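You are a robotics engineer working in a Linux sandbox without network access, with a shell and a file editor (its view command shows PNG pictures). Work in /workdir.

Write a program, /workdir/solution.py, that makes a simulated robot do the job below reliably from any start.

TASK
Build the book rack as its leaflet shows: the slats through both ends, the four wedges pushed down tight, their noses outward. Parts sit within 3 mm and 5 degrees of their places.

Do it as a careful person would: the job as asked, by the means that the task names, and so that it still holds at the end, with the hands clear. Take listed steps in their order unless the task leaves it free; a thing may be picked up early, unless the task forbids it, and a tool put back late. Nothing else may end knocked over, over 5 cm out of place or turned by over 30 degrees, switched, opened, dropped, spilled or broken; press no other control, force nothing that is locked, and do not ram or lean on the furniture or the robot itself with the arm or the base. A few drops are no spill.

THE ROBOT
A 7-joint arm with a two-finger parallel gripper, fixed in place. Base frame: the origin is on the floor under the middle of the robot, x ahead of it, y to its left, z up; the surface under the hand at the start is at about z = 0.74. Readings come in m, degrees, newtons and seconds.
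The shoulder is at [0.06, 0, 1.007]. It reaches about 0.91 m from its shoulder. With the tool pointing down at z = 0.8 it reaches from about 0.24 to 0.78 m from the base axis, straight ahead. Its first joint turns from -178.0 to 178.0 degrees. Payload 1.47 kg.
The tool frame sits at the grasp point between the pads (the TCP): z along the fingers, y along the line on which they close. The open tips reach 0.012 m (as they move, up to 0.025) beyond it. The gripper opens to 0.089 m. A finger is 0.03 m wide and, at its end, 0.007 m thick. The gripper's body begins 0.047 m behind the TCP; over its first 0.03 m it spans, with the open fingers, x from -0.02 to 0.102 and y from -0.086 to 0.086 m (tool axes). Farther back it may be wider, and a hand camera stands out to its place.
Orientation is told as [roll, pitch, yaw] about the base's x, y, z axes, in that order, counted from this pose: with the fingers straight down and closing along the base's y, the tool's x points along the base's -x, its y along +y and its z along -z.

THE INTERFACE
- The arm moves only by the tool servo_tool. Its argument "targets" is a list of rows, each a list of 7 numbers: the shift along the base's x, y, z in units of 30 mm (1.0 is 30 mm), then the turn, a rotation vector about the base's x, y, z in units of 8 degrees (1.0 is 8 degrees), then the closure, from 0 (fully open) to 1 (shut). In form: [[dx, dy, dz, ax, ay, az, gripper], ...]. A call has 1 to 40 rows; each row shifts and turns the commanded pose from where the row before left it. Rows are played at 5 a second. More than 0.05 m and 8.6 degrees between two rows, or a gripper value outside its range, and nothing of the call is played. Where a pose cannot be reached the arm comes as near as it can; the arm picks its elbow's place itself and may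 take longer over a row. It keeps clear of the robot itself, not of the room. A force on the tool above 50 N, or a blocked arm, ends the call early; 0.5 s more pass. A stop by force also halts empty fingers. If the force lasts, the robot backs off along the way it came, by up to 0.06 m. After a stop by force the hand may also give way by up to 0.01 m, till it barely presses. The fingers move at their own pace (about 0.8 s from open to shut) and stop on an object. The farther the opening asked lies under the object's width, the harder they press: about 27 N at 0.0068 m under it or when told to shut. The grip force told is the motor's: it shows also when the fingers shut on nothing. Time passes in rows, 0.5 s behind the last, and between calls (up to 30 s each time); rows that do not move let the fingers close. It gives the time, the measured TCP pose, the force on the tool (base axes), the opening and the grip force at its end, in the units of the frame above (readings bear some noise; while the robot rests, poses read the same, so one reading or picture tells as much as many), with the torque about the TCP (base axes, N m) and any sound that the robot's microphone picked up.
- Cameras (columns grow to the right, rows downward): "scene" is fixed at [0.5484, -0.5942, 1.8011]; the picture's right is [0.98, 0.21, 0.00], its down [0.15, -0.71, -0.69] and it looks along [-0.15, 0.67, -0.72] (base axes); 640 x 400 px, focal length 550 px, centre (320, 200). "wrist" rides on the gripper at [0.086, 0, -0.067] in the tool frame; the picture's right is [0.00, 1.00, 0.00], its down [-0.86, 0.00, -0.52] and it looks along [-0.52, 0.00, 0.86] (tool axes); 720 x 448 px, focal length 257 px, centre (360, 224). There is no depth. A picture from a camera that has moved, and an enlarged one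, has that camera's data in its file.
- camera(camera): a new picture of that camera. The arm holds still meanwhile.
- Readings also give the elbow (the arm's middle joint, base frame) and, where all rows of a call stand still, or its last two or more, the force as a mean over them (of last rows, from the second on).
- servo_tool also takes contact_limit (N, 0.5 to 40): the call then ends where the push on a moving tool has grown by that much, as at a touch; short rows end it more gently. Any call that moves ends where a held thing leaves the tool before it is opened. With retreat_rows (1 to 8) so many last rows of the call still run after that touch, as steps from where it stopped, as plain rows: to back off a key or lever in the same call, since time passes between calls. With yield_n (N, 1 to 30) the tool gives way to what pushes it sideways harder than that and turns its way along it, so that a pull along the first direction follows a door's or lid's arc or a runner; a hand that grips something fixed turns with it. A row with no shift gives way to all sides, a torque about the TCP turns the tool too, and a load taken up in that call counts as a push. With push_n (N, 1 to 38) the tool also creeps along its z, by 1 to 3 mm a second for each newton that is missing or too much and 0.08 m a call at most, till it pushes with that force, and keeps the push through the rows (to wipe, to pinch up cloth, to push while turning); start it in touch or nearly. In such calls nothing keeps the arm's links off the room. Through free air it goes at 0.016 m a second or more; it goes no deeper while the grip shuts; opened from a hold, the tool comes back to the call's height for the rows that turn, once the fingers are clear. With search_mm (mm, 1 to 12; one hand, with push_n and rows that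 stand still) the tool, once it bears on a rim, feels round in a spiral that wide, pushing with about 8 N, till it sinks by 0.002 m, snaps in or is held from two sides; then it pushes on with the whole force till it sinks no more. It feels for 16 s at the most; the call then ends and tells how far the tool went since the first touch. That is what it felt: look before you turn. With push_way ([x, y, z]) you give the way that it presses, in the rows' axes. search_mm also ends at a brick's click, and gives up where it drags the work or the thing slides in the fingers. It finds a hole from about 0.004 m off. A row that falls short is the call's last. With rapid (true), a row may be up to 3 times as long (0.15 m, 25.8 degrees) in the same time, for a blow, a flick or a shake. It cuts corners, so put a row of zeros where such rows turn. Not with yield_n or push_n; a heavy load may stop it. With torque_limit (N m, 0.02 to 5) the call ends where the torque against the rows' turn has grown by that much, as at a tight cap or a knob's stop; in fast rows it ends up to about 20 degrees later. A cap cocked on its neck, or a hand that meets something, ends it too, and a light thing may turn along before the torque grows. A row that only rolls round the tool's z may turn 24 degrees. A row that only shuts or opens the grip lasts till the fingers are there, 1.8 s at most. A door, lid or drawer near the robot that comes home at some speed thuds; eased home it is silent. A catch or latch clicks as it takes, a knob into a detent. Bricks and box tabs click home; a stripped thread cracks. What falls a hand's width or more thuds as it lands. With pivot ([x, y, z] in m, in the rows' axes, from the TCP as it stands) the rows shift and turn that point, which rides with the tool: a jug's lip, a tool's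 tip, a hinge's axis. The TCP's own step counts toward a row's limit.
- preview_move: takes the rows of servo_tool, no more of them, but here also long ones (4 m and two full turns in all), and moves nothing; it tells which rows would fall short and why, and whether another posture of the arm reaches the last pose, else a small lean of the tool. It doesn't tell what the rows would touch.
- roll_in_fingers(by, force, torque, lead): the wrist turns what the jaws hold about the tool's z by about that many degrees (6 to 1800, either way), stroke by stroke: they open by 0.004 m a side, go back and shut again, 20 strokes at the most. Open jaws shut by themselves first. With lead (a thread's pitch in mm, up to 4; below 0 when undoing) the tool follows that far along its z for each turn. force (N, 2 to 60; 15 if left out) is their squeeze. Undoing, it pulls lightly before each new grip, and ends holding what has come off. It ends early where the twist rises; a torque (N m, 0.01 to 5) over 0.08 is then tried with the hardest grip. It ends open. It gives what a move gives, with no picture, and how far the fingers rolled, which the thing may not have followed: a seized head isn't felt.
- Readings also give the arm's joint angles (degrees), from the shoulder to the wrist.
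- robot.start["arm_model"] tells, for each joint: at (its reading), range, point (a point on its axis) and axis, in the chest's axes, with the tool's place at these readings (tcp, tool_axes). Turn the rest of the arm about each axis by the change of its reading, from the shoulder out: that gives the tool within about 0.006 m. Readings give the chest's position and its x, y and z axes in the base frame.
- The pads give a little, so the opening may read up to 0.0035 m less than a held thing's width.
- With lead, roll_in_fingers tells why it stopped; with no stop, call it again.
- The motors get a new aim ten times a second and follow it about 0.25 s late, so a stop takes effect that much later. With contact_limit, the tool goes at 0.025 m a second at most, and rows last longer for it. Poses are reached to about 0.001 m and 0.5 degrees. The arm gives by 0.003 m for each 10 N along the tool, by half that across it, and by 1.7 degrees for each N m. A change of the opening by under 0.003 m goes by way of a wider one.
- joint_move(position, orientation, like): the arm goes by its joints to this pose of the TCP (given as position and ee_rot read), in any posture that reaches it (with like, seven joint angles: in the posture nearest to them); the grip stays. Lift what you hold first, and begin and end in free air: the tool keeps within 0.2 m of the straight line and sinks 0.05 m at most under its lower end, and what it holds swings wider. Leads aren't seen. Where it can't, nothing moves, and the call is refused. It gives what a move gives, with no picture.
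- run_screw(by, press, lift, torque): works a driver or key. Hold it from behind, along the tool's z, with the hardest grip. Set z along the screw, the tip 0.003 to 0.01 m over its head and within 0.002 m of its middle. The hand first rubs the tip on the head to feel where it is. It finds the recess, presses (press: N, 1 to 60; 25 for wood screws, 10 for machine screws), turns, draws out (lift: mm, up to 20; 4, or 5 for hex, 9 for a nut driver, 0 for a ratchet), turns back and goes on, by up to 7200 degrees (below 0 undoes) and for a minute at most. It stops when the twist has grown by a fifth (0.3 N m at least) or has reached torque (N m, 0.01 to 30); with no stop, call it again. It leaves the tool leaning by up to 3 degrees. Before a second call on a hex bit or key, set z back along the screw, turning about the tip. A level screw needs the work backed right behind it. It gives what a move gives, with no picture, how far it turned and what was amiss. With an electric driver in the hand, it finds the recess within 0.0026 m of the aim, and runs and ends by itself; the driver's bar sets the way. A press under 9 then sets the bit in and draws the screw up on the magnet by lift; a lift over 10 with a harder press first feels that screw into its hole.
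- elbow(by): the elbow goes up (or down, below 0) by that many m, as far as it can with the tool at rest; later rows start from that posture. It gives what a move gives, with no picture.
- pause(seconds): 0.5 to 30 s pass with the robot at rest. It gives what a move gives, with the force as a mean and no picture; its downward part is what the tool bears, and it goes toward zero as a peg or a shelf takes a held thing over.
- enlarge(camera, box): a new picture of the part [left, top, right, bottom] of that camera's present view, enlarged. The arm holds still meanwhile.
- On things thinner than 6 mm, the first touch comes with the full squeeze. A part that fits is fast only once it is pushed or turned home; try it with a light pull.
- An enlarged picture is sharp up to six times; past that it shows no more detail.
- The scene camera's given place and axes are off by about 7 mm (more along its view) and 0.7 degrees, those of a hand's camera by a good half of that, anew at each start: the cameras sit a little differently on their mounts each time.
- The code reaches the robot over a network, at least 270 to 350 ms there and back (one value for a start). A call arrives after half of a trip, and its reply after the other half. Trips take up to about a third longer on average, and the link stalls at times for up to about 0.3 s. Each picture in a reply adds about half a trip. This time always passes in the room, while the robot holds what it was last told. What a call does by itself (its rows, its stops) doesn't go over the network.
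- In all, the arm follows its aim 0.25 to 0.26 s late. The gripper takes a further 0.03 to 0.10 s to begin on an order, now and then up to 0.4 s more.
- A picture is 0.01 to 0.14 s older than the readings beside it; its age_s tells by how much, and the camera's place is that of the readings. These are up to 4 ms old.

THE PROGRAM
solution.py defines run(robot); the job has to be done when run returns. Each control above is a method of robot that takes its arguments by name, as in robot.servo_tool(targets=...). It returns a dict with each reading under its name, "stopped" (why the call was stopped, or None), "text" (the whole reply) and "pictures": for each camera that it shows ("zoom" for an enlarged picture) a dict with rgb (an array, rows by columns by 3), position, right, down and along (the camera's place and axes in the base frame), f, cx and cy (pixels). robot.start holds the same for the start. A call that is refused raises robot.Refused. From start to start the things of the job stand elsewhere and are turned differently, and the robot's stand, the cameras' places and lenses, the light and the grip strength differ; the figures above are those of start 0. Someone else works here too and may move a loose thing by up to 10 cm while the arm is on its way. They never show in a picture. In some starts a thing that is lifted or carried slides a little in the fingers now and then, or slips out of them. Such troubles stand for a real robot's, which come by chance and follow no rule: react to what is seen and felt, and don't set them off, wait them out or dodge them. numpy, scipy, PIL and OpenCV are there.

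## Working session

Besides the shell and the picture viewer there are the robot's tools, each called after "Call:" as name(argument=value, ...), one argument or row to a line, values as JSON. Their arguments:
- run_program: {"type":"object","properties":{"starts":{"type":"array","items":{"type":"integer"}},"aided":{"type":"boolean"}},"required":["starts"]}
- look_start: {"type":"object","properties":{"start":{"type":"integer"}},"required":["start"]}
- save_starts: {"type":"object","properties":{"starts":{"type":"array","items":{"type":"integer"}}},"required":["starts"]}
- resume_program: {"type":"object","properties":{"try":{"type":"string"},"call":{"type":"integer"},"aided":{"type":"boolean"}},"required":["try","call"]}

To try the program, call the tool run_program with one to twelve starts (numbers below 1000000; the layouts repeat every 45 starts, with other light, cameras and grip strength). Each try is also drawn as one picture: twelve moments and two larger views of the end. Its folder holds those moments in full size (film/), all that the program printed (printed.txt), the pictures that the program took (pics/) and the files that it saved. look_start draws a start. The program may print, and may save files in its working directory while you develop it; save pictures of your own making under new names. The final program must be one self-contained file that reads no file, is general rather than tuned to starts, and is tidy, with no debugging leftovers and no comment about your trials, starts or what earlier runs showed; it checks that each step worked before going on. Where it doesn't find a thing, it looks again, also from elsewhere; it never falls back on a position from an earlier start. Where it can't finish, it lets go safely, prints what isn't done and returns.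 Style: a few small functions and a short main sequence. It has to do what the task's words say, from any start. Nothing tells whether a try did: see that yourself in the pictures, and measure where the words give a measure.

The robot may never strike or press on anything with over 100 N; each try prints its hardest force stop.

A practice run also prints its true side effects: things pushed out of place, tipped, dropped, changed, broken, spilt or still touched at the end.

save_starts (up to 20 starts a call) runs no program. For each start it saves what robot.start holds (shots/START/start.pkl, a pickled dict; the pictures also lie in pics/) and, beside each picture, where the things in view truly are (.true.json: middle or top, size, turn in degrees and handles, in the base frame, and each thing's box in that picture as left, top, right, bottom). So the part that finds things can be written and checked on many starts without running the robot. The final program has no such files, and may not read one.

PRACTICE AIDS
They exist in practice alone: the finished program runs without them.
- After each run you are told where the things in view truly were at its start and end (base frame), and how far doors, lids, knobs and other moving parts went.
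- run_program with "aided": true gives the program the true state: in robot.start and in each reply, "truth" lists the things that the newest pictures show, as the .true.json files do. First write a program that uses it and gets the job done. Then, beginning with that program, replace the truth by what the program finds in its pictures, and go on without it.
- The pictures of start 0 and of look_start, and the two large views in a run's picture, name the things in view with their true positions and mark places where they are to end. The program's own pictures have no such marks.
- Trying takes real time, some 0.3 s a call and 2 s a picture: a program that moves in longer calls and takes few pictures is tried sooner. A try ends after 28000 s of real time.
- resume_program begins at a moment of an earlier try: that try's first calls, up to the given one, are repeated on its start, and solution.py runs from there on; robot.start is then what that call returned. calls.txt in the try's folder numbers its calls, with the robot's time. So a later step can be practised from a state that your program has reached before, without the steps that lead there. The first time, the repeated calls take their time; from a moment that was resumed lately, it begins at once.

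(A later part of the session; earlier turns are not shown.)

```bash
cd /workdir/dev; cat p5_plan.py p6_hand.py
```

```text
# ---------------------------------------------------------------- where things go

def patch(x, y):
    """A lattice of points over a rectangle."""
    xs, ys = (np.linspace(low, high, int((high - low) / 0.025) + 2) for low, high in (x, y))
    return np.array([(u, v, 0) for u in xs for v in ys])


# In the rack's frame, which is the first end's with x along the slats:
FLOOR = patch((-0.05, 0.284), (-0.066, 0.066))      # what the parts stand on
PATH = patch((-0.05, 0.322), (-0.066, 0.066))       # what the parts pass over
ROOM = patch((-0.165, 0.35), (-0.105, 0.105))       # what the hand passes over
STATIONS = [(x, y, heading) for x, heading in ((-0.035, 0), (0.09, 180), (0.213, 180)) for y in (-MORTISE_Y, MORTISE_Y)]
ZONE = {END: ROOM, SLAT: PATH, WEDGE: FLOOR}
SPARE = 0.006
ELBOW_ROOM = 0.12       # from the first end to the middle of a part that is yet to be picked up


def crowding(gap, wanted):
    """What a gap costs: nothing when it is as wide as wanted, and much when it is too narrow."""
    return np.clip(1 - gap / wanted, 0, 1) ** 2 + 1000 * np.clip(SPARE - gap, 0, None) / SPARE


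def strain(tool):
    """What it costs to hold the tool so: nothing while that is well within the arm's reach and the wrist's range."""
    slack = 176 - np.abs(wrist_turn(tool)) - 100 * (1 + tool[..., 2, 2])
    return (crowding(reach_left(tool) - 0.005, 0.015) + crowding(slack * MM, 0.03)
            + crowding(radius(wrist_of(tool)) - 0.25, 0.05) + crowding(0.1 * wrist_bend(tool) - 0.01, 0.03))


def cheapest(allowed, cost):
    """Of the poses on the allowed cells, turned anyhow, the one that costs least; and that cost."""
    coarse, options = PLAN[::2, ::2][allowed[::2, ::2]], []
    costs = np.array([cost(coarse, pose(yaw=yaw)) for yaw in range(0, 360, 6)])
    for turn in np.argsort(costs.min(1))[:8]:
        spots = PLAN[allowed & (norm(PLAN - coarse[costs[turn].argmin()], axis=-1) < 0.02)]
        for yaw in 6 * turn + np.arange(-3, 3):
            fine = cost(spots, pose(yaw=yaw))
            options.append((pose(spots[fine.argmin()] + (0, 0, TABLE), yaw=yaw), fine.min()))
    return min(options, key=lambda option: option[1])


def gap_to(shape, frame):
    return distance_to(relief([(shape, frame)]) > 0)


def in_the_way(shape, frame, rack):
    gap = gap_to(shape, frame)[cells(place(rack, ZONE[shape]))].min()
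    return gap < SPARE or norm((frame - rack)[:2, 3]) < ELBOW_ROOM


def behind(heights, frame):
    """The part of the plan to which the straight way from that pose leads over something high."""
    high = grown(heights, 0.02) > 0.013
    return np.any([high[cells(PLAN + share * (frame[:3, 3] - PLAN))] for share in np.linspace(0, 1, 40)], axis=0)


def choose_site(survey, ends, slats):
    """Where to stand the first end, so that there is room to build and little has to be put aside."""
    fixed = survey.heights(ends + slats)
    needs = [(distance_to(fixed > 0), FLOOR, 0.03), (distance_to(fixed > 0.013), PATH, 0.02),
             (distance_to(fixed > 0.08), ROOM, 0.03), (distance_to(~survey.table), FLOOR, 0.07)]
    to_ends, to_slats = ([gap_to(shape, frame) for frame in frames] for shape, frames in ((END, ends), (SLAT, slats)))
    barred = np.any([behind(fixed, end) for end in ends], axis=0)

    def cost(spots, turn):
        def gap(plan, zone):
            return stamped(plan, spots, place(turn, zone)).min(1)

        total = sum(crowding(gap(plan, zone), wanted) for plan, zone, wanted in needs)
        total += np.min([2 * crowding(gap(plan, ROOM), 0.03).clip(max=1) for plan in to_ends], axis=0)
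        for plan, slat in zip(to_slats, slats):
            total += 2 * crowding(gap(plan, PATH), 0.03).clip(max=1)
            total += np.clip((ELBOW_ROOM + 0.05 - norm((spots - slat[:3, 3])[:, :2], axis=1)) / 0.05, 0, 1)
        for x, y, heading in STATIONS:
            points = spots + place(turn, (x, y, 0))
            slack = np.abs(wrap(yaw_of(turn) + heading - bearing(points)))
            total += crowding((slack - 6) * MM, 0.03) + crowding(0.71 - radius(points), 0.07)
        last = spots + place(turn, (0.288, 0, 0))
        return total + crowding(0.742 - radius(last), 0.05) + 10 * (barred[cells(spots)] | barred[cells(last)])

    site, cost = cheapest(survey.table & (radius(PLAN) < 0.72), cost)
    if cost > 100:
        raise NoRoom("there is no room to build")
    return site


def choose_parking(survey, shape, frame, rest, tools, site=None):
    """A level place off the site where a part, lying in that rest, can be held with each of those tool poses."""
    heights = survey.heights([frame])
    taken = (grown(heights, CELL) - heights > 0.003) | (heights > 0.014) | ~survey.table
    allowed = survey.table & (np.abs(radius(PLAN) - 0.55) < 0.17)
    if site is not None:
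        taken |= grown(spanned(np.c_[cells(place(site, ZONE[shape]))]), 0.008) > 0
        allowed &= norm((PLAN - site[:3, 3])[..., :2], axis=-1) > ELBOW_ROOM + 0.01
    level = distance_to(taken)
    corners, hand = place(rest, shape.corners), hand_solid(0.06).outline(0.03)
    footprint = patch(*np.transpose([corners.min(0), corners.max(0)])[:2])
    around, barred = grown(heights + 0.008 * (heights > 0.014), 0.02), behind(heights, frame) & (shape is END)

    def cost(spots, turn):
        total = crowding(stamped(level, spots, place(turn, footprint)).min(1), 0.025)
        for tool in turn @ rest @ np.array(tools):
            body, poses = place(tool, hand), np.tile(shift(z=TABLE) @ tool, (len(spots), 1, 1))
            poses[:, :3, 3] += spots
            room = (body[:, 2] + heights[cells(spots)][:, None] - stamped(around, spots, body)).min(1)
            total += 1000 * (room < -0.002) + 2 * strain(poses)
        return total + norm((spots - frame[:3, 3])[:, :2], axis=1) + 3 * barred[cells(spots)]

    spot, cost = cheapest(allowed, cost)
    if cost > 100:
        raise NoRoom(f"there is no room to put {shape.name} down")
    return shift(z=heights[cells(spot[:3, 3])]) @ spot @ rest


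def clearance(heights, points):
    """How far the lowest of some points is above what stands under it."""
    return (points[..., 2] - TABLE - heights[cells(points)]).min(-1)


def route(start, goal, body, heights, hazard):
    """The way from above one tool pose to another on which a body clears the heights, yet stays low.

    A hand that leans much is upright while it turns.
    """
    a, b = coordinates(start), coordinates(goal)
    share, power = np.linspace(0, 1, 41)[:, None], max(1, np.abs(np.r_[a[4:], b[4:]]).max() / 8)
    bulge, ways = share * (1 - share), []
    for haste in (-1, 0, 1):
        line = a + (share + haste * bulge * np.repeat([0, 1], 3)) * (b - a)
        if power > 1.5:
            line[:, 4:] = a[4:] * (1 - share) ** power + b[4:] * share ** power
        tools = np.array([tool_pose(c[:3], *c[3:]) for c in line])
        turned = body @ tools[:, :3, :3].transpose(0, 2, 1)
        for bend in itertools.product([0, -0.04, 0.04, -0.09, 0.09, -0.16, 0.16], repeat=2):
            path = line + 4 * bulge * np.r_[bend, 0, 0, 0, 0]
            path[:, 2] -= clearance(heights, turned + path[:, None, :3]).clip(max=0)
            steps = np.diff(path, axis=0)
            run = np.cumsum(np.r_[0, norm(steps[:, :2], axis=1) + 2 * MM * norm(steps[:, 3:], axis=1)])
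            path[:, 2] = (path[:, 2] - np.abs(run - run[:, None])).max(1)
            spots = tools[:, :3, 3] = path[:, :3]
            awkward = (np.clip(np.abs(radius(spots) - 0.49) - 0.2, 0, None) + hazard[cells(spots)]
                       + 0.01 * np.clip(np.abs(bearing(spots) - 180 - path[:, 3]) - 168, 0, None)
                       + np.clip(0.25 - wrist_bend(tools), 0, None))
            ways.append((spots[:, 2].mean() + 0.3 * spots[:, 2].max() + 0.1 * run[-1] + 10 * awkward.mean(), path))
    return min(ways, key=lambda way: way[0])[1]


# ---------------------------------------------------------------- picking, carrying, putting down

class Grip:
    """A way to hold a part, with the variants from which the handiest is taken.

    base, in the part's frame, lies between the fingertips, with its x away from the camera.
    The fingers come down from the hover height at the given opening, and go to the closed one.
    """

    def __init__(self, base, width, opening, hover, closed=0.0, turns=(0,), offsets=(0,), pitches=(0,), rolls=(0,)):
        self.base, self.width, self.opening, self.hover, self.closed = base, width, opening, hover, closed
        self.offset, self.pitches = offsets[0], pitches
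        self.variants = list(itertools.product(turns, offsets, pitches, rolls))

    def tool(self, offset=0.0, pitch=0, roll=0):
        lift = 0.0155 * abs(np.sin(np.radians(pitch)))
        return self.base @ tool_pose((offset, 0, lift), 0, pitch, roll) @ shift(z=-fingertip(self.width))


NOSE_GRIP = 0.023       # from a wedge's back to the middle of the fingers, whose knuckles have to pass the end
END_GRIP = Grip(pose((0, 0, 0.058), yaw=90), 0.018, 0.05, 0.075,
                turns=(0, 180), pitches=(0, -8, 8, 16), rolls=(0, -4, 4))
LIGHT = 0.0403          # the opening that holds a slat just firmly enough to carry it
SLAT_GRIP, STARTED_SLAT_GRIP, CANTED_SLAT_GRIP = (
    Grip(shift(z=level), 0.042, 0.054, 0.1, closed, turns,
         offsets=(0.015, 0, -0.015, 0.03, -0.03), pitches=(0, -5, 5, -10, 10, 20), rolls=(0, -4, 4))
    for level, closed, turns in ((-0.0045, LIGHT, (0, 180)), (-0.0045, LIGHT, (0,)), (-0.001, 0.037, (0, 180))))
WEDGE_GRIP = Grip(pose((NOSE_GRIP, 0, -0.0268), yaw=180), 0.012, 0.04, 0.06)
LEANING_GRIPS = [Grip(pose((0.0123, 0, -0.0268), yaw=yaw), width, width + 0.02, 0.06, pitches=[pitch])
                 for yaw, width in zip((0, 90, 180, 270), (0.012, 0.0247) * 2) for pitch in (20, 30)]
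# How high a load is carried over things and over the table. A wedge can slide down by all of its gripped length.
HEADROOM = {END: (0.024, 0.024), SLAT: (0.016, 0.016), WEDGE: (0.032, 0.016)}


def heading(wedge):
    """Where the head of a wedge that lies points to."""
    return yaw_of(wedge @ pose(pitch=-90))


def fallen_grip(wedge, pitch, yaw=0, along=0.018, height=MM):
    """A grip on a wedge that lies: so far from its middle towards its head, with the hand so turned and leaning."""
    axes = pose(place(wedge, WEDGE.middle), yaw=heading(wedge)) @ pose((along, 0, 0), yaw=yaw)
    x, y, z = place(inv(axes) @ wedge, WEDGE.points).T
    base = axes @ shift(-0.011 * np.sign(pitch), (y.min() + y.max()) / 2, z[np.abs(x) < 0.008].min() + height)
    return Grip(inv(wedge) @ base, np.ptp(y), np.ptp(y) + 0.012, 0.06, pitches=[pitch])


class Hand:
    """The arm among the things of the latest survey, with the part that it holds."""

    def __init__(self, robot):
        self.arm, self.survey = Arm(robot), None
        self.load = self.grip = None
        self.held = None        # the load's pose in the tool frame
        self.frame = None       # where the load was picked up; corrected in place when it is put down
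        self.engaged = False    # whether the load is in the rack, so that it can't be put back

    @property
    def carried(self):
        return self.arm.tool @ self.held

    def others(self, frame):
        """The things that may hide the one at that pose."""
        things = [thing for thing in self.survey.things if thing[1] is not frame]
        return things + [(self.load, self.carried)] if self.load else things

    def sight(self, shape, frame, *spreads, view=None, about=None, least=0.38):
        """Correct a thing's pose, in place, from a close view; later spreads serve where the first fits badly."""
        view = view or self.arm.close_view(place(frame, shape.cloud))
        fit = best_fit((Fit(shape, frame.copy(), [view], spread, about, self.others(frame)) for spread in spreads),
                       least, enough=0.5)
        if fit is None:
            raise NotFound(f"{shape.name} is not where it was")
        frame[:] = fit.pose

    def load_view(self, sunk):
        """A close view of the load that also holds it where it has slid down so far."""
        corners = place(self.carried, self.load.corners)
        return self.arm.close_view(np.r_[corners, corners - (0, 0, sunk)])

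    def sight_load(self):
        """See how the load sits in the fingers, in which it may have slid and turned; returns the first view."""
        is_wedge = self.load is WEDGE
        close = self.load_view(0.015 * is_wedge)

        def fitted(view, slide, turn, sunk=0, pitch=0):
            pinch = view.tool @ shift(z=0.015)
            guess = shift(z=-sunk) @ pinch @ pose(pitch=pitch) @ inv(pinch) @ view.tool @ self.held
            return Fit(HELD_WEDGE if is_wedge else self.load, guess, [view],
                       [slide, 0.4, 1.5 * slide, turn, slide, turn], pinch)

        def fits():
            near = (fitted(close, slide, 0.4, 0, pitch) for slide, pitch in ((1, 0), (3, 0), (8, 0), (3, 6), (3, -6)))
            yield best_fit(near, least=-1, enough=1 if is_wedge else 0.5)
            wider = self.load_view(0.06 if is_wedge else 0.035)
            yield from (fitted(wider, 4, turn, sunk) for turn in (0.4, 4) for sunk in (0, 0.008, 0.016, 0.024))
            yield from (fitted(wider, 4, 0.4, 0.014, swing) for swing in (12, 24) if is_wedge)

        fit = best_fit(fits(), least=0.38, enough=0.5)
        if fit is None:
            raise NotFound(f"{self.load.name} is not in the fingers as it was")
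        self.held = inv(fit.lines[0].view.tool) @ fit.pose
        return close

    def travel(self, goal, rest=2):
        """Go round or over everything to that tool pose, or to as near above it as is clear."""
        if self.arm.twisted and not self.load:
            self.arm.swing(drawn_in(tool_pose((*goal[:2, 3], LOOKOUT), yaw_of(goal @ DOWN))))
        body, heights = hand_solid(self.arm.reading["width"]).outline(0.025), self.survey.heights()
        if self.load:
            body = np.r_[body, place(self.held, self.load.outline(0.012))]
            heights = grown(heights, 0.014)
            heights += np.where(heights > 0, *HEADROOM[self.load])
            hazard = np.clip(0.07 - distance_to(~self.survey.table), 0, None)
        else:
            heights, hazard = grown(heights, 0.02).clip(END_TOP + 0.01) + 0.02, 0 * heights
        path = route(self.arm.aim, goal, body, heights, hazard)
        if path[0, 2] > self.arm.aim[2, 3] + MM:
            self.arm.rise(path[0, 2] - self.arm.aim[2, 3])
        self.arm.follow(path, 0.16 if self.load else 0.22, rest)

    def inspect(self, target, distance, turn, down, pitch=0):
        """Bring the camera to look at a point; turn tells how far it is from facing the robot."""
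        self.travel(drawn_in(self.arm.facing(target, distance, bearing(target) + 180 + turn, down, pitch)))

    def carry(self, frame):
        self.travel(frame @ inv(self.held))
        self.sight_load()

    def tightness(self, opening, frame=None):
        """A function that tells what it costs to bring the hand, so far open, to a tool pose at that thing."""
        hand, heights = hand_solid(opening).outline(0.012), self.survey.heights([frame])
        for shape, other in self.survey.things:
            if other is frame:
                heights += 0.004 * (heights > place(frame, shape.middle)[2] - TABLE - 0.002)
        margins = [(grown(heights, by), weight) for by, weight in ((0, 200), (0.01, 3), (0.02, 1))]
        return lambda tool: strain(tool) + sum(weight * (clearance(plan, place(tool, hand)) < -0.002)
                                               for plan, weight in margins)

    def choose_grip(self, frame, grip, goals):
        """The variant of a grip that best suits a part and one of its goals, after its cost."""
        cost, options = self.tightness(grip.opening, frame), []
        for turn, offset, pitch, roll in grip.variants:
            at_goal = min((strain(goal @ grip.tool(offset, pitch)) for goal in goals), default=0)
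            options.append((cost(frame @ pose(yaw=turn) @ grip.tool(offset, pitch, roll)) + at_goal
                            + abs(offset - grip.offset) / 0.015 + 2 * (abs(offset) > 0.02)
                            + abs(pitch) / 6 + abs(roll) / 2, turn, offset, pitch, roll))
        return min(options)

    def free(self, slat):
        """Where a slat leaves the fingers no room, draw it aside, pressing on it with the shut fingertips."""
        if self.choose_grip(slat, SLAT_GRIP, [])[0] < 100:
            return
        heights, options = self.survey.heights([slat]), []
        to_press, to_grip = (self.tightness(opening, slat) for opening in (0, SLAT_GRIP.opening))
        tool = min((way @ tool_pose((0, 0, SLAT_HALF + fingertip(0)), 0) for way in both_ways(slat)), key=to_press)
        for length, angle in itertools.product((0.02, 0.035, 0.05), range(0, 360, 30)):
            step = np.r_[arc((0, 0), length, [yaw_of(slat) + angle])[0], 0]
            swept = place(slat, SLAT.cloud) + step * np.array([0.5, 1])[:, None, None]
            bumps = (clearance(heights, swept) < -0.003).any() or self.survey.table[cells(swept)].mean() < 0.9
            room = min(to_grip(pose(step) @ way @ SLAT_GRIP.tool()) for way in both_ways(slat))
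            options.append((200 * bumps + room + to_press(pose(step) @ tool) + 30 * length, tuple(step)))
        cost, step = min(options)
        if cost + to_press(tool) > 100:
            raise NoRoom("the hand cannot get at a slat")
        self.arm.set_opening(0)
        self.travel(shift(z=0.006) @ tool)
        self.arm.move(shift(z=0.006) @ tool, 0.1)
        if not self.arm.rise(-0.014, 0.02, contact_limit=3):
            raise NotFound("a slat is not where it was")
        self.arm.move(pose(step) @ self.arm.aim, 0.03, push_n=6)
        self.arm.rise(0.05)
        slat[:3, 3] += step

    def reach_for(self, shape, frame, grip, local):
        """Correct a part's pose from above, then bring the open hand to that pose in the part's frame."""
        arm = self.arm
        arm.set_opening(grip.opening)
        hover = shift(z=grip.hover) @ frame @ local
        self.travel(hover, rest=0)
        arm.move(hover, rest=2)
        if shape is not WEDGE:
            self.sight(shape, frame, [2, 2, 1.5, 1.5, 1.5, 2.5])
        elif is_upright(frame):
            self.sight(WEDGE_HEAD, frame, [2, 2, 0.5, 0.5, 0.3, 2.5], [2, 3, 3, 4, 2, 2.5])
        if shape is SLAT and lies_flat(frame):
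            frame[:] = levelled(frame)
        tool = frame @ local
        arm.move(shift(z=grip.hover - 0.03) @ tool, 0.1)
        if arm.move(tool, 0.05, contact_limit=6) and arm.tool[2, 3] > tool[2, 3] + 0.003:
            raise Trouble(f"the fingers met something on their way to {shape.name}")
        arm.settle(tool)

    def pick(self, shape, frame, grip, goals=()):
        """Grip a part in the way that best suits those goals."""
        arm = self.arm
        if grip is SLAT_GRIP and is_canted(frame):
            grip = CANTED_SLAT_GRIP
        elif grip is SLAT_GRIP:
            self.free(frame)
        cost, turn, offset, pitch, roll = self.choose_grip(frame, grip, goals)
        if cost > 100:
            raise NoRoom(f"the hand cannot get at {shape.name}")
        frame[:] = frame @ pose(yaw=turn)
        self.reach_for(shape, frame, grip, grip.tool(offset, pitch, roll))
        arm.set_opening(grip.closed)
        for wider in np.array([0.4, 0.8, 0]) * MM:
            if grip.closed == LIGHT and not 2.3 < arm.reading["gripper_force"] < 6.5:
                arm.set_opening(LIGHT + wider)
        if not 0.5 * grip.width < arm.reading["width"] < grip.width + 0.004 or not arm.gripping:
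            raise Trouble(f"the fingers missed {shape.name}")
        self.survey.remove(frame)
        self.load, self.grip, self.held, self.frame = shape, grip, inv(grip.tool(offset, pitch)), frame
        self.engaged = False
        if shape is WEDGE and is_upright(frame):
            self.draw_wedge()

    def draw_wedge(self):
        """Lift the gripped wedge out of its hole, and feel that the holder does not come along."""
        self.arm.rise(0.034, 0.06, rest=3)
        if self.arm.reading["mean force"][2] < -1.3:
            self.arm.rise(-0.034, 0.03, contact_limit=8)
            self.release(self.grip.hover)
            raise Trouble("the wedge sticks in the holder")

    def turn_for(self, goal):
        """Count the load, which is alike both ways, as held the way that suits the wrist at the goal."""
        def cost(held):
            tool = goal @ inv(held)
            return strain(tool) + 0.002 * abs(coordinates(tool)[3] - coordinates(self.arm.aim)[3])

        self.held = min(both_ways(self.held), key=cost)

    def lower(self, frame):
        """Bring the load down until it bears, about at that pose."""
        self.arm.go(shift(z=0.005) @ frame @ inv(self.held))
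        self.arm.rise(-0.009, 0.02, contact_limit=3)

    def leave(self, opening):
        """Open the fingers so far; returns where the load was left."""
        self.frame[:] = self.carried
        self.survey.add(self.load, self.frame)
        self.load = None
        self.arm.set_opening(opening)
        return self.frame

    def release(self, rise):
        frame = self.leave(self.grip.width + 0.012)
        self.arm.rise(rise)
        return frame

    def put(self, goal):
        if self.load is WEDGE:
            self.travel(goal @ inv(self.held))
        else:
            self.turn_for(goal)
            self.carry(goal)
        self.lower(goal)
        return self.release(self.grip.hover)

    def feed(self, over):
        """Lower the wedge into the hole under that pose, feeling along the rim if need be; tells whether it went in."""
        arm, tip = self.arm, place(self.held, WEDGE_TIP)

        def off():
            return place(inv(over) @ arm.tool, tip) - WEDGE_TIP

        arm.settle(over @ inv(self.held), (0.8, 0.3, 1.2), tip)
        for reach in np.array([1.5, 1.5, 2.5, 2.5, 0]) * MM:
            arm.rise(-0.014 - off()[2], 0.02, contact_limit=3)
            _, aside, height = off()
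            if height < -0.009:
                return True
            if reach:
                across = -(aside + np.copysign(reach, aside)) * over[:3, 1]
                arm.move(pose(across) @ arm.aim, 0.003, push_n=2, push_way=[0, 0, -1])
        arm.move(over @ inv(self.held), 0.04, rest=1)
        return False

    def stow(self, goal):
        """Stand the wedge in a hole of the holder."""
        over = goal @ shift(z=0.033)
        self.carry(over)
        self.arm.move(over @ inv(self.held), 0.06)
        for aside in np.array([(0, 0), (2, 0), (-2, 0), (0, 3), (0, -3)]) * MM:
            if self.feed(over @ shift(*aside)):
                self.arm.rise((goal - self.carried)[2, 3] + 0.01, 0.02, contact_limit=3)
                return self.release(0.04)
        raise Trouble("the wedge does not go into the holder")

    def let_go(self, trouble):
        """Put the load back, or else down where it is, and draw the open hand up."""
        if self.load and not self.engaged and not isinstance(trouble, (Slip, NotFound) if self.load is END else Slip):
            try:
                (self.stow if self.load is WEDGE and is_upright(self.frame) else self.put)(self.frame.copy())
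            except Trouble as further:
                trouble = further
        if self.load and not self.engaged and not isinstance(trouble, Slip):
            with contextlib.suppress(Trouble):
                self.arm.rise(TABLE - place(self.carried, self.load.corners)[:, 2].min(), contact_limit=3)
        self.load, width = None, self.arm.reading["width"]
        with contextlib.suppress(Trouble):
            self.arm.set_opening(width + 0.014 * (width < 0.05 or self.arm.gripping))
        with contextlib.suppress(Trouble):
            self.arm.rise(0.08)
```

```bash
cd /workdir/dev; sed -n 1,330p p7_job.py
```

```text
# ---------------------------------------------------------------- the job

ATTEMPTS = 10
SPAN = 2 * (END_HALF + SHOULDER)    # from one end's middle to the other's
TIGHT = 0.0338                      # how far a tight wedge stands out above its tenon
TENON = SLAT.corners[SLAT.corners[:, 0] > 0.06]
VIEWPOINTS = [(-0.3, 0.44, 22), (-0.15, 0.58, 35), (0.15, 0.58, 35), (0.3, 0.44, 22), (0, 0.44, 22)]
MORE_VIEWPOINTS = [(-0.3, 0.35, 22), *VIEWPOINTS[:-1], (0.3, 0.35, 22), VIEWPOINTS[-1]]
FLAT_SLAT = [shift(z=height) for height in (0.007, 0.017, 0.027)]
PROPPED_SLAT = [shift(z=0.043), pose((0, 0, 0.03), pitch=-9), pose((0, 0, 0.03), pitch=9)]
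FALLEN_WEDGE = [pose((0.027, -side * 0.0085, 0.0059), pitch=90) @ pose(yaw=side * 90) for side in (-1, 1)] + [
    pose((0.027, 0, 0), pitch=-90, yaw=180), pose((0.025, 0, 0.0263), pitch=75)]
LIFTING_PLACES = [(90, 0), (270, 0)] + list(itertools.product((0, 180), (0.018, 0, -0.018)))
NEARBY = np.moveaxis(np.mgrid[-60:60:2.5, -60:60:2.5, -35:35:2.5], 0, -1) * MM


def seat(end, side):
    """The pose of a slat that is home in that end, with its x through the mortise."""
    return end @ shift(END_HALF + SHOULDER, side * MORTISE_Y, MORTISE_Z) @ pose(yaw=180)


def turned_in(slat, out, yaw, pitch=0):
    """A slat that is so far from home, turned about the place where it goes through the end."""
    pivot = shift(SHOULDER + out)
    return slat @ pivot @ pose(yaw=yaw, pitch=pitch) @ inv(pivot)


def wedge_in(end, side, top=TIGHT, out=0.0):
    """The pose of a wedge whose top is so far above that tenon and whose back is so far from the end."""
    return seat(end, side) @ shift(SHOULDER + 2 * END_HALF + out, 0, SLAT_HALF + top)


def over_hole(end, side, slat):
    """The pose of a wedge whose tip is just above the middle of what shows of the slat's hole."""
    wall = place(inv(wedge_in(end, side, 0)) @ slat, (HOLE_OUTER, 0, SLAT_HALF))
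    if wall[0] < 0.009:
        raise Trouble("the tenon is not far enough through")
    play = max((wall[0] - 0.0107) / 2, 0.3 * MM)
    return wedge_in(end, side, 0) @ shift(play, wall[1], wall[2] + WEDGE_LENGTH + 0.004)


def bare_tenon(view, slat):
    """How much of a slat's tenon still shows between its shoulder and the end; 0 where that can't be seen."""
    xs = np.arange(0.07, 0.133, 0.25 * MM)
    points = place(slat, [[(x, y * MM, SLAT_HALF) for x in xs] for y in (-12, -10, -8, 8, 10, 12)])
    colour = log_colour(view.sample(cv2.GaussianBlur(np.float32(view.rgb), (0, 0), 1), points).mean(0))
    darkening = (colour[:-6] - colour[6:]) @ (1.5, 0, -0.5) * view.shows(points[0])[6:]
    return xs[3 + darkening.argmax()] - SHOULDER if darkening.max() > 0.5 else 0.0


def cream_body(views, centre, things):
    """The largest lump of points near a place that have the wedges' colour in every view that shows them."""
    points = centre + NEARBY.reshape(-1, 3)
    shown = np.array([view.shows(points, things) for view in views])
    cream = [view.likeness(log_colour(view.colours_at(points)), CREAM) > 0.4 for view in views]
    inside = (cream | ~shown).all(0) & (shown.sum(0) > 1) & (points[:, 2] > TABLE)
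    for shape, frame in things:
        if shape in (END, WEDGE):
            inside[inside] = shape.gap(place(inv(frame), points[inside])) > 0.004
    lumps = ndimage.label(ndimage.binary_opening(inside.reshape(NEARBY.shape[:3])))[0].ravel()
    return points[lumps == 1 + np.bincount(lumps, minlength=2)[1:].argmax()]


def bedded(wedge):
    """The pose near that one in which a wedge lies flat on the table or on a board, or None."""
    for ground, rest in itertools.product((0, 0.009), FALLEN_WEDGE):
        flat = pose((0, 0, TABLE + ground), yaw=heading(wedge)) @ rest
        flat[:2, 3] += place(wedge - flat, WEDGE.middle)[:2]
        if norm(place(wedge - flat, WEDGE.corners), axis=1).max() < 0.004:
            return flat
    return None


def ways_to_lie(points):
    """Poses in which a wedge lies along those points; none where they are too few to be one."""
    if len(points) < 200:
        return
    middle = points.mean(0)
    along = np.linalg.eigh(np.cov(points.T))[1][:, -1]
    for (x, y, z), roll in itertools.product((along, -along), (0, 90, 180, 270)):
        turn = pose(middle, pitch=np.degrees(np.arccos(z)), yaw=np.degrees(np.arctan2(y, x)))
        yield turn @ pose(yaw=roll) @ pose(-WEDGE.middle)


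class Job(Hand):
    """What is known of the parts, and the leaflet's steps. A step may be taken again after a trouble."""

    def __init__(self, robot):
        super().__init__(robot)
        self.site = self.holder = None
        self.ends = []          # the first end comes first once there is a site
        self.slats, self.wedges = [], []    # those that wait
        self.holes = {y: pose((-0.0073, y, 0.035), pitch=-0.7) for y in HOLDER_HOLES}    # how a wedge stands in each
        self.fitted = {}        # by (shape, end, side): the pose in the first end's frame
        self.parts = {}         # the same in the base frame

    @property
    def rack(self):
        return self.ends[0]

    def joined(self, within=0.03):
        """Whether the second end is on the slats, so near its home."""
        return norm(place(inv(self.rack), self.ends[1][:3, 3]) - (SPAN, 0, 0)) < within

    @property
    def built(self):
        """The rack so far, as (shape, pose) pairs."""
        ends = [(END, end) for end in self.ends[:1 + self.joined()]]
        return ends + [(key[0], part) for key, part in self.parts.items()]

    def note(self, key, frame):
        self.fitted[key], self.parts[key] = inv(self.rack) @ frame, frame

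    def count(self, shape):
        return sum(key[0] is shape for key in self.fitted)

    @property
    def wedge_astray(self):
        return len(self.wedges) + self.count(WEDGE) < 4

    # ---- finding the parts

    def look_around(self, attempt):
        """Survey the table, from other places at each attempt, and find every part."""
        arm, views = self.arm, []
        arm.set_opening(0.04)
        stray = arc((0, 0), 0.03 * (attempt > 0), [100 * attempt])[0]
        for u, v, pitch in MORE_VIEWPOINTS if attempt > 1 else VIEWPOINTS:
            goal = tool_pose(place(pose(yaw=-45), (u + stray[0], v + stray[1], LOOKOUT)), -135, pitch)
            if not views:
                arm.swing(goal)
            arm.move(goal, 0.23, rest=2)
            views.append(arm.wide_view())
        arm.lens.tint = table_tint(views[-1].rgb)
        self.survey = Survey(views, self.site is not None and self.survey.table)
        self.find_ends()
        try:
            self.find_wedges()
            self.find_slats(attempt > 0)
        except Trouble:
            if arm.lens.calibrated:
                raise

    def find_ends(self):
        parts = [(key[0], self.rack @ local) for key, local in self.fitted.items()]
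        ends = [self.survey.find(END, [shift(z=0.004)], [4, 4, 4, 3, 3, 4], self.ends, parts) for _ in range(2)]
        if self.ends:
            ends = min((ends, ends[::-1]),
                       key=lambda pair: np.sqrt(norm(np.subtract(pair, self.ends)[:, :3, 3], axis=1)).sum())
        if self.site is not None:
            ends[0][:], ends[1][:] = (facing_like(end, way) for end, way in zip(ends, both_ways(self.site)))
        for end in ends:
            if end[2, 2] > np.cos(np.radians(1.5)):
                end[:] = levelled(end)
        self.ends = ends
        self.parts = {key: self.survey.add(key[0], self.rack @ local) for key, local in self.fitted.items()}

    def find_wedges(self):
        survey = self.survey
        holder = survey.find(HOLDER, [shift(z=0.0397)], [3, 6, 1, 0.3, 0.3, 3])
        holder[:] = min(both_ways(holder), key=lambda frame: survey.bare[cells(place(frame, WEDGE_BOARD.cloud))].mean())
        survey.add(WEDGE_BOARD, holder.copy())
        self.holder, wedges = holder, [levelled(holder) @ local for local in self.holes.values()]
        self.wedges = [survey.add(WEDGE, wedge) for wedge in wedges if survey.likeness(WEDGE_HEAD, wedge) > 0.4]

    def find_slats(self, disturbed):
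        survey, rests = self.survey, FLAT_SLAT + PROPPED_SLAT * disturbed
        self.slats = [survey.find(SLAT, rests, [6, 4, 4, 1, 3, 3]) for _ in range(2 - self.count(SLAT))]
        for slat in self.slats * disturbed:
            others = self.others(slat)
            level, *rolled = (Fit(SLAT, slat @ pose(roll=roll), survey.views, [2, 2, 3, spread, 1, 1], slat, others)
                              for roll, spread in ((0, 1), (-17, 5), (17, 5)))
            fit = max(rolled, key=lambda fit: fit.score)
            if fit.score > level.score + 0.012 and is_canted(fit.pose):
                slat[:] = fit.pose
        with contextlib.suppress(Trouble):
            survey.add(RAILS, survey.find(SLAT_BOARD, [shift()], [5, 5, 1, 0.3, 0.3, 3]))

    def find_fallen_wedge(self):
        """Study the likely places. Where that is in vain and the rack covers one of them, move the rack."""
        rests = [shift(z=TABLE + ground) @ rest for ground in (0, 0.012, 0.045) for rest in FALLEN_WEDGE]
        spots = [place(guess, WEDGE.middle) for guess in self.survey.guesses(WEDGE, rests, 360, 0.045, 180)]
        for spot in spots:
            with contextlib.suppress(NotFound):
                return self.study_wedge(spot)
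        covered = [spot for spot in spots if distance_to(relief(self.built) > 0)[cells(spot)] < 0.015]
        if covered:
            self.uncover(covered[0])
        raise NotFound("a wedge is not to be seen")

    def study_wedge(self, centre):
        """Look at a place from three sides; returns the pose of the wedge that lies there."""
        views, things = [], self.survey.things
        self.arm.set_opening(0.04)
        for turn, down, pitch in ((-90, 60, 0), (0, 60, 0), (90, 85, 25)):
            self.inspect(centre, 0.23, turn, down, pitch)
            views.append(self.arm.close_view(centre + block(0.05, 0.05, -0.02, 0.02)))
        fits = [Fit(WEDGE, guess, views, [3, 3, 3, 5, 5, 10], guess @ pose(WEDGE.middle), things)
                for guess in ways_to_lie(cream_body(views, centre, things))]
        fit = best_fit(fits, least=0.5, enough=1)
        if fit is None:
            raise NotFound("a wedge is not where it was")
        return self.survey.add(WEDGE, fit.pose)

    def calibrate(self):
        """Learn how the wrist camera sits by looking at an end from five sides."""
        end, views = min(self.ends, key=lambda end: norm(end[:2, 3] - 0.35)), []
        for turn, down, pitch, distance in ((-110, 55, -10, 0.33), (-110, 80, 20, 0.23), (0, 60, 0, 0.3),
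                                            (110, 85, 25, 0.23), (110, 50, -15, 0.33)):
            self.inspect(place(end, (0, 0, 0.06)), distance, turn, down, pitch)
            views.append(self.arm.close_view(place(end, END.corners * 1.15)))
        others = self.others(end)
        for spreads, turn, needed in (((5, 8, 11), 2, 3), ((1, 3, 6), 0.5, 4), ((0.5,), 0.3, 4)):
            fits = [best_fit((Fit(END, end, [view], [spread] * 3 + [turn] * 3, blockers=others) for spread in spreads),
                             least=0.4, enough=0.5) for view in views]
            fits = [fit for fit in fits if fit]
            if len(fits) < needed:
                self.arm.lens.error = np.eye(4)
                raise Trouble("an end is not where it was")
            end = calibrate(self.arm.lens, fits)
        self.arm.lens.calibrated = True

    # ---- the first end

    def park(self, shape, frame, site=None):
        """Put an end or a slat down on a level place off the site, and correct its pose in place."""
        grip = END_GRIP if shape is END else SLAT_GRIP
        goal = choose_parking(self.survey, shape, frame, shift(z=-shape.corners[:, 2].min()), [grip.tool()], site)
        self.pick(shape, frame, grip, both_ways(goal))
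        self.put(goal)

    def clear_site(self, site, slats):
        """Put aside the second end and those slats where they are in the way."""
        for shape, frame in [(END, self.ends[1])] + [(SLAT, slat) for slat in slats]:
            if in_the_way(shape, frame, site):
                self.park(shape, frame, site)

    def drift(self):
        """How far the rack, once built on the first end as it stands, would be from its site."""
        return norm(place(self.rack - self.site, FLOOR), axis=1).max()

    def stand_first_end(self):
        if self.site is not None and self.drift() < 0.012:
            return
        for slat in itertools.filterfalse(is_canted, self.slats):
            with contextlib.suppress(NoRoom):
                self.free(slat)
        self.site = choose_site(self.survey, self.ends, self.slats)
        self.ends.sort(key=lambda end: gap_to(END, end)[cells(place(self.site, ROOM))].min())
        self.clear_site(self.site, self.slats)
        self.pick(END, self.rack, END_GRIP, both_ways(self.site))
        self.put(self.site)
        self.arm.rise(0.02, rest=2)
        self.sight(END, self.rack, [2, 2, 1, 1, 1, 2])

    def move_rack(self, goal, lift):
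        """Lift the unfinished rack by its first end, set it down at the goal and find the parts anew."""
        self.pick(END, self.rack, END_GRIP)
        self.engaged, goal = True, facing_like(goal, self.rack)
        self.arm.rise(lift, 0.03)
        self.arm.move(shift(z=lift) @ goal @ inv(self.held), 0.04)
        self.lower(goal)
        self.release(END_GRIP.hover)
        self.look_around(0)

    def straighten_rack(self):
        """Move the unfinished rack back to its site where it is far from it and the way is free."""
        loose = [(END, self.ends[1])] * (not self.joined()) + [(SLAT, slat) for slat in self.slats]
        if not self.fitted or self.wedge_astray or any(in_the_way(*part, self.site) for part in loose):
            return
        if self.drift() > 0.025:
            with contextlib.suppress(NoRoom):
                self.move_rack(self.site, 0.005 + 0.02 * self.joined())

    def uncover(self, spot):
        """Move the rack away from a wedge that lies under it or hard by it."""
        points = np.concatenate([place(frame, shape.outline(0.012)) for shape, frame in self.built])
        heights, options = grown(self.survey.heights([frame for _, frame in self.built]), 0.008), []
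        for length, angle in itertools.product((0.04, 0.06, 0.08, 0.1, 0.12), range(0, 360, 15)):
            step = np.r_[arc((0, 0), length, [angle])[0], 0]
            bumps = min(clearance(heights, points + way) for way in (step, step / 2 + (0, 0, 0.015))) < -0.003
            room = norm((points + step - spot)[:, :2], axis=1) - 0.3 * (points[:, 2] - TABLE)
            reach = max(strain(pose(step) @ way @ END_GRIP.tool()).clip(max=50) for way in both_ways(self.rack))
            options.append((200 * (bumps or not self.survey.table[cells(points + step)].all())
                            + 10 * crowding(room.min(), 0.06) + reach + 10 * length, tuple(step)))
        cost, step = min(options)
        if cost > 100:
            raise NoRoom("the hand cannot get at a wedge")
        self.move_rack(pose(step) @ self.rack, 0.02 + 0.01 * self.joined())

    # ---- the slats

    def started_slat(self, side):
        """The slat, if any, whose tip is in that mortise already."""
        home = seat(self.rack, side)
        for slat in self.slats:
            slat[:] = facing_like(slat, home)
            tip = place(inv(home) @ slat, (SLAT_TIP, 0, 0))
            if SHOULDER < tip[0] < SLAT_TIP + 0.01 and norm(tip[1:]) < 0.015:
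                return slat
        return None

    def fit_slat(self, side):
        slat = self.started_slat(side)
        if slat is None:
            if not self.fitted:
                self.stand_first_end()
            out = self.bring_slat(side)
        else:
            out = -(inv(seat(self.rack, side)) @ slat)[0, 3]
            self.pick(SLAT, slat, STARTED_SLAT_GRIP)
        start = turned_in(seat(self.rack, side) @ shift(-out), out, 0.6 * side, 0.8)
        tip = place(self.held, (SLAT_TIP - 0.01, 0, 0))
        self.arm.go(shift(z=-0.3 * MM) @ start @ inv(self.held), (2, 0.4, 0.4), tip)
        self.push_slat(side, out)
        slat = self.release(0.1)
        self.rack[:2] = levelled(slat @ inv(seat(np.eye(4), side)))[:2]
        self.travel(tool_pose(place(self.rack, (0.03, 0, 0.2)), yaw_of(self.rack) + 180, 10))
        self.sight(END, self.rack, [3, 3, 0.2, 0.1, 0.1, 2])
        self.sight(SLAT, slat, [2, 1, 2, 0.5, 2, 1])
        miss = place(inv(seat(self.rack, side)) @ slat, (SHOULDER, 0, 0)) - (SHOULDER, 0, 0)
        if (np.abs(miss) > (0.0025, 0.005, 0.005)).any():
            raise Trouble("the slat is not home")
        self.note((SLAT, 0, side), slat)

    def bring_slat(self, side):
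        """Fetch a slat and hold it before a mortise; returns how far it has to go."""
        goals = [seat(self.rack, side) @ shift(-0.08)]
```

```bash
cd /workdir/dev; sed -n 330,600p p7_job.py; cat /tmp/t33.py
```

```text
        goals = [seat(self.rack, side) @ shift(-0.08)]
        slat, *rest = sorted(self.slats, key=lambda slat: gap_to(SLAT, slat)[cells(place(self.rack, PATH))].min()
                             + (self.choose_grip(slat, SLAT_GRIP, goals)[0] > 100))
        self.clear_site(self.rack, [])
        with contextlib.suppress(NoRoom):
            self.clear_site(self.rack, rest)
            _, _, offset, pitch, _ = self.choose_grip(slat, SLAT_GRIP, goals)
            if not lies_flat(slat) or abs(offset) > 0.02 or pitch > 10:
                self.park(SLAT, slat)
        self.pick(SLAT, slat, SLAT_GRIP, goals)
        self.carry(seat(self.rack, side) @ shift(-0.085, -0.03 * side, 0.06) @ pose(pitch=-8))
        self.sight(END, self.rack, [3, 3, 0.2, 0.1, 0.1, 2])
        before = seat(self.rack, side) @ shift(-0.075)
        self.arm.move(shift(z=0.035) @ before @ inv(self.held), 0.1)
        self.arm.move(before @ inv(self.held), 0.1, rest=2)
        self.sight_load()
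        return 0.06

    def push_slat(self, side, out):
        """Push the lightly held slat home by stages, sinking a little so that it bears on the end and does not lift it.

        A slat that jams turns the end, and comes free by turning along.
        """
        arm, self.engaged = self.arm, True
        for _ in range(6):
            step = out + 0.003 if out < 0.02 else max(out - 0.028, 0.013)
            arm.move(arm.aim @ self.held @ shift(step, 0, -0.015 * step) @ inv(self.held), 0.03, rest=1)
            self.sight_load()
            expected = out - step
            out = max(bare_tenon(arm.close_view(place(self.carried, TENON)), self.carried), expected)
            if out < 0.003:
                return
            if out > 0.043:
                arm.move(arm.aim @ self.held @ shift(-0.03) @ inv(self.held), 0.03)
                self.engaged = False
                raise Trouble("the slat does not go into its mortise")
            jammed, droop = out > expected + 0.006, np.degrees(self.carried[2, 0])
            if jammed or droop > 0.5:
                arm.move(turned_in(arm.aim @ self.held, out, 1.8 * side * jammed, droop + 0.4) @ inv(self.held), 0.03)

    # ---- the wedges

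    def fit_wedge(self, which, side):
        wedge = self.seen_wedge(which, side)
        if wedge is None:
            self.fetch_wedge(which, side)
            wedge = self.insert_wedge(which, side)
        self.note((WEDGE, which, side), wedge)
        self.press(wedge, wedge_in(self.ends[which], side))

    def seen_wedge(self, which, side):
        """Look at a tenon from above; returns the pose of its wedge, or None where it has none."""
        end, key = self.ends[which], (WEDGE, which, side)
        if self.fitted.pop(key, None) is not None:
            self.survey.remove(self.parts.pop(key))
        self.arm.set_opening(0.04)
        self.travel(wedge_in(end, side, 0.095) @ WEDGE_GRIP.tool())
        self.sight(END, end, [2, 2, 0.2, 0.1, 0.3, 1])
        view = self.arm.close_view(place(wedge_in(end, side, TIGHT + 0.01), WEDGE.corners))
        fit = best_fit((Fit(WEDGE_HEAD, wedge_in(end, side, top), [view], [1, 1, 3, 1, 2, 1])
                        for top in (TIGHT, TIGHT + 0.01, TIGHT + 0.02)), least=0.42, enough=0.5)
        return self.survey.add(WEDGE, fit.pose) if fit else None

    def lifting_grip(self, wedge):
        """The handiest grip from above on a fallen wedge, after its cost."""
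        options = []
        for (yaw, along), pitch, height in itertools.product(LIFTING_PLACES, (0, -25, 25), (2 * MM, 6 * MM)):
            grip = fallen_grip(wedge, pitch, yaw, along, height)
            options.append((self.choose_grip(wedge, grip, [])[0] + 300 * height + 2 * (yaw % 180 > 0), grip))
        return min(options, key=lambda option: option[0])

    def park_wedge(self, wedge):
        """Lay a fallen wedge down where the leaning hand can get at it; returns its new pose."""
        cost, grip = self.lifting_grip(wedge)
        if cost > 100:
            raise NoRoom("the hand cannot get at a wedge")
        rest = pose(yaw=-heading(wedge)) @ wedge
        rest[:3, 3] -= [*place(rest, WEDGE.middle)[:2], place(rest, WEDGE.corners)[:, 2].min()]
        tools = [grip.tool(pitch=grip.pitches[0]), fallen_grip(wedge, 45, height=3 * MM).tool(pitch=45)]
        goal = choose_parking(self.survey, WEDGE, wedge, rest, tools, self.rack)
        self.pick(WEDGE, wedge, grip)
        self.survey.remove(self.put(goal))
        return self.study_wedge(place(wedge, WEDGE.middle))

    def lay_ready(self, wedge):
        """The pose of a fallen wedge once it lies flat where the leaning hand can get at it."""
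        for _ in range(4):
            flat = bedded(wedge)
            if flat is not None:
                wedge[:] = flat
                if self.choose_grip(wedge, fallen_grip(wedge, 45), [])[0] < 100:
                    return wedge
            wedge = self.park_wedge(wedge)
        raise Trouble("a wedge does not come to lie flat")

    def restand(self, wedge, grip):
        """Pick a wedge up and stand it in the holder where the upright hand can take it; returns its new pose."""
        self.inspect(self.holder[:3, 3], 0.25, 0, 70, 10)
        self.sight(HOLDER, self.holder, [1, 2, 0.5, 0.2, 0.2, 1], least=0.25)
        cost, stands = self.tightness(0.04, wedge), []
        for y, yaw in itertools.product(HOLDER_HOLES, (0, 90, 180, 270)):
            stand = levelled(self.holder) @ pose((0, y, 0.035), yaw=yaw) @ shift(-0.0058)
            if all(norm((stand - other)[:3, 3]) > 0.03 for other in self.wedges):
                tools = shift(z=0.011) @ grip.tool(pitch=grip.pitches[0]), WEDGE_GRIP.tool()
                stands.append((sum(cost(stand @ tool) for tool in tools) + (yaw % 180 > 0), y, yaw, stand))
        _, y, yaw, stand = min(stands)
        self.pick(WEDGE, wedge, grip)
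        stand = self.stow(stand)
        self.holes[y] = pose((0, y, 0.043 if yaw % 180 else 0.035), yaw=yaw) @ shift(-0.0068)
        stand[:] = levelled(self.holder) @ self.holes[y]
        return stand

    def retrieve_wedge(self):
        """Find the wedge that is astray; returns its pose once it stands again."""
        wedge = self.find_fallen_wedge()
        if is_upright(wedge) and self.choose_grip(wedge, WEDGE_GRIP, [])[0] < 100:
            return wedge
        if self.lifting_grip(wedge)[0] > 100:
            self.uncover(place(wedge, WEDGE.middle))
            wedge = self.find_fallen_wedge()
        wedge = self.lay_ready(wedge)
        return self.restand(wedge, fallen_grip(wedge, 45))

    def fetch_wedge(self, which, side):
        """Take a wedge out of the holder. One that is astray or hard to get at is first stood there anew."""
        for _ in range(2):
            if self.wedge_astray:
                wedge = self.retrieve_wedge()
                self.wedges.append(wedge)
                self.straighten_rack()
            if not self.wedges:
                break
            goals = [wedge_in(self.ends[which], side)]
            self.wedges.sort(key=lambda wedge: self.choose_grip(wedge, WEDGE_GRIP, goals)[0] + radius(wedge[:3, 3]))
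            wedge = self.wedges.pop(0)
            if self.choose_grip(wedge, WEDGE_GRIP, [])[0] > 100:
                wedge = self.restand(wedge, min(LEANING_GRIPS, key=lambda grip: self.choose_grip(wedge, grip, [])[0]))
            with contextlib.suppress(NotFound):
                return self.pick(WEDGE, wedge, WEDGE_GRIP, goals)
            self.survey.remove(wedge)
        raise NotFound("a wedge is not where it was")

    def aim_wedge(self, which, side):
        """Hold the wedge over a tenon's hole; returns the pose from which it is to go down."""
        arm, end, slat = self.arm, self.ends[which], self.parts[SLAT, 0, -side if which else side]
        self.carry(wedge_in(end, side, WEDGE_LENGTH + 0.04, 0.03))
        self.sight(END, end, [2, 2, 0.2, 0.1, 0.3, 1], [5, 5, 0.2, 0.1, 0.3, 3])
        slat[:] = seat(end, side)
        view = arm.close_view(place(slat, TENON))
        self.sight(SLAT, slat, [1.5, 0.5, 0.3, 0.3, 1, 0.5], view=view, about=slat @ shift(0.1))
        arm.move(over_hole(end, side, slat) @ inv(self.held), 0.06, rest=2)
        view = self.sight_load()
        with contextlib.suppress(Trouble):
            self.sight(SLAT, slat, [1, 1, 0.3, 0.3, 1, 0.5], view=view, about=slat @ shift(0.1))
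        return over_hole(end, side, slat)

    def insert_wedge(self, which, side):
        end = self.ends[which]
        for outwards in np.array([0, 0, 1]) * MM:
            if self.feed(self.aim_wedge(which, side) @ shift(outwards)):
                self.engaged = True
                way = (inv(end) @ (wedge_in(end, side, WEDGE_LENGTH - 0.024, 0.4 * MM) - self.carried))[:3, 3]
                self.arm.move(pose(end[:3, :3] @ (way * (1, 0, 1))) @ self.arm.aim, 0.02, contact_limit=4)
                return self.release(0.04)
        raise Trouble("the wedge does not go into its hole")

    def press(self, wedge, home):
        """Push a wedge down with the shut fingertips until it is home and bears."""
        arm, tool = self.arm, home @ tool_pose((NOSE_GRIP, (inv(home) @ wedge)[1, 3], 0.0241), 180)
        arm.set_opening(0)
        arm.move(shift(z=max((wedge - home)[2, 3], 0) + 0.003) @ tool, 0.06)
        for force in (1, 1, 1.3, 1.6, 2, 2.5, 3, 5, 8):
            arm.play([arm.aim] * 14, push_n=force)
            proud = (arm.tool - tool)[2, 3]
            if proud < -0.004 or (proud < 0.001 and arm.reading["mean force"][2] > 0.5):
                break
        arm.rise(0.05)
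        if abs(proud) > 0.003:
            raise Trouble("the wedge does not sit as it should")

    def tighten(self):
        for which, side in itertools.product((0, 1), (-1, 1)):
            self.fit_wedge(which, side)
        self.check_ends()

    # ---- the second end

    def fit_second_end(self):
        arm, home = self.arm, self.rack @ shift(SPAN) @ pose(yaw=180)
        started = (np.abs(untwist(inv(home @ shift(-0.025)) @ self.ends[1])) < [0.03, 0.008, 0.008, 5, 5, 8]).all()
        stations = [home @ pose((-0.11, 0, 0.016), pitch=lean) for lean in (0, -6, 6)]
        goals = [] if started else [way for station in stations for way in both_ways(station)]
        self.pick(END, self.ends[1], END_GRIP, goals)
        self.turn_for(home)
        if not started:
            home = self.bring_second_end(home, min(stations, key=lambda station: strain(station @ inv(self.held))))
        self.leave(0.022)
        self.sight(END, self.ends[1], [1.5, 2, 0.3, 0.3, 0.3, 1], view=arm.wide_view())
        off = (inv(home) @ self.ends[1])[:3, 3]
        if abs(off[1]) > 0.003 and not started:
            raise Trouble("the second end is not in line with the slats")
        arm.rise(MM)
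        arm.move(pose((0.006 - off[0]) * home[:3, 0]) @ arm.aim, 0.03)
        self.ends[1][:] = home @ shift(0.003)
        arm.set_opening(0.04)
        arm.rise(0.08)
        self.check_ends()

    def check_ends(self):
        """Look at the rack from above and see that the second end is home."""
        turn = wrap(2 * (yaw_of(self.rack) + 90 - bearing(self.ends[1][:3, 3]))) / 2
        self.arm.set_opening(0.04)
        self.inspect(place(self.rack, (SPAN / 2, 0, 0.06)), 0.3, turn, 75, 15)
        view = self.arm.wide_view()
        for end in self.ends:
            self.sight(END, end, [3, 2, 0.3, 0.3, 1, 2], view=view)
        if not self.joined(0.004):
            raise Trouble("the second end is not home")

    def bring_second_end(self, home, station):
        """Stand the held end before the tenons; returns its home, corrected by where they point."""
        self.carry(station)
        view, slats = self.arm.wide_view(), [self.parts[SLAT, 0, side] for side in (-1, 1)]
        for slat in slats:
            slat[:] = facing_like(slat, home)
            self.sight(SLAT, slat, [2, 2, 1, 0.3, 1, 1], view=view)
        tenons = [place(inv(home) @ slat, (-SHOULDER - END_HALF, 0, 0))[:2] for slat in slats]
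        home = home @ shift(*np.mean(tenons, axis=0))
        self.engaged = True
        self.arm.move(station @ inv(self.held), 0.1)
        self.arm.move(home @ shift(-0.061, 0, 0.014) @ inv(self.held), 0.06)
        self.lower(home @ shift(-0.061))
        return home


def take_step(job, name, step, *details):
    """Look, take the step, and begin anew after a trouble; tells whether it got done."""
    for attempt in range(ATTEMPTS):
        try:
            job.look_around(attempt)
            job.straighten_rack()
            step(*details)
            return True
        except Trouble as trouble:
            print(f"{name}: {trouble}")
            job.let_go(trouble)
    return False


def run(robot):
    job = Job(robot)
    steps = [("finding the parts", job.calibrate), ("the first end", job.stand_first_end),
             ("the first slat", job.fit_slat, -1), ("the second slat", job.fit_slat, 1),
             ("the first wedge", job.fit_wedge, 0, -1), ("the second wedge", job.fit_wedge, 0, 1),
             ("the second end", job.fit_second_end),
             ("the third wedge", job.fit_wedge, 1, -1), ("the fourth wedge", job.fit_wedge, 1, 1),
             ("tightening the wedges", job.tighten)]
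    while steps and take_step(job, *steps[0]):
        steps.pop(0)
    print("Not done: " + ", ".join(name for name, *_ in steps) if steps else "The rack is built.")
import sys; sys.path.insert(0,'/tmp')
from t8 import *
def mk(run,n):
    ns=lambda p:sorted(int(re.findall(r'(\d+)\.pkl',f)[0]) for f in glob.glob(f'/workdir/runs/{run}/{p}*.pkl'))
    s=pickle.load(open(f'/workdir/runs/{run}/state{max(k for k in ns("state") if k<n)}.pkl','rb'))
    j=Job.__new__(Job); j.arm=A(); j.load=None; j.site,j.ends,j.holes=s['site'],s['ends'],s['holes']; j.fitted={(SLAT if k[0] else WEDGE,*k[1:]):v for k,v in s['fitted'].items()}
    j.survey=Survey(load(run,n)); j.find_ends(); j.find_wedges(); return j
def surveys(run): return sorted(int(re.findall(r'(\d+)\.pkl',f)[0]) for f in glob.glob(f'/workdir/runs/{run}/survey*.pkl'))
if __name__=='__main__':
    run='069_start512'; n=surveys(run)[4]; j=mk(run,n); ims=[]; print(n)
    for y,l in j.holes.items():
        w=levelled(j.holder)@l; pts=place(w,WEDGE_HEAD.cloud[WEDGE_HEAD.gap(WEDGE_HEAD.cloud)<-.004])
        print(y,[(round(float(v.sample(np.float32(v.likeness(c,CREAM)),pts[None]).mean()),2),np.round(chroma(log_colour(v.colours_at(pts)).mean(0))-v.lens.tint,2).tolist(),int(v.colours_at(pts).mean())) for v,c in zip(j.survey.views,j.survey.colours) if v.shows(pts).all()])
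    for v in j.survey.views:
        x,y=v.project(j.holder[:3,3]).astype(int); ims.append(cv2.resize(cv2.copyMakeBorder(v.rgb,200,200,200,200,0)[max(y+120,0):y+280,max(x+120,0):x+280,::-1],(320,320),interpolation=cv2.INTER_CUBIC) if -100<x<800 else np.zeros((320,320,3),np.uint8))
    cv2.imwrite('/tmp/m.png',np.hstack(ims))
```

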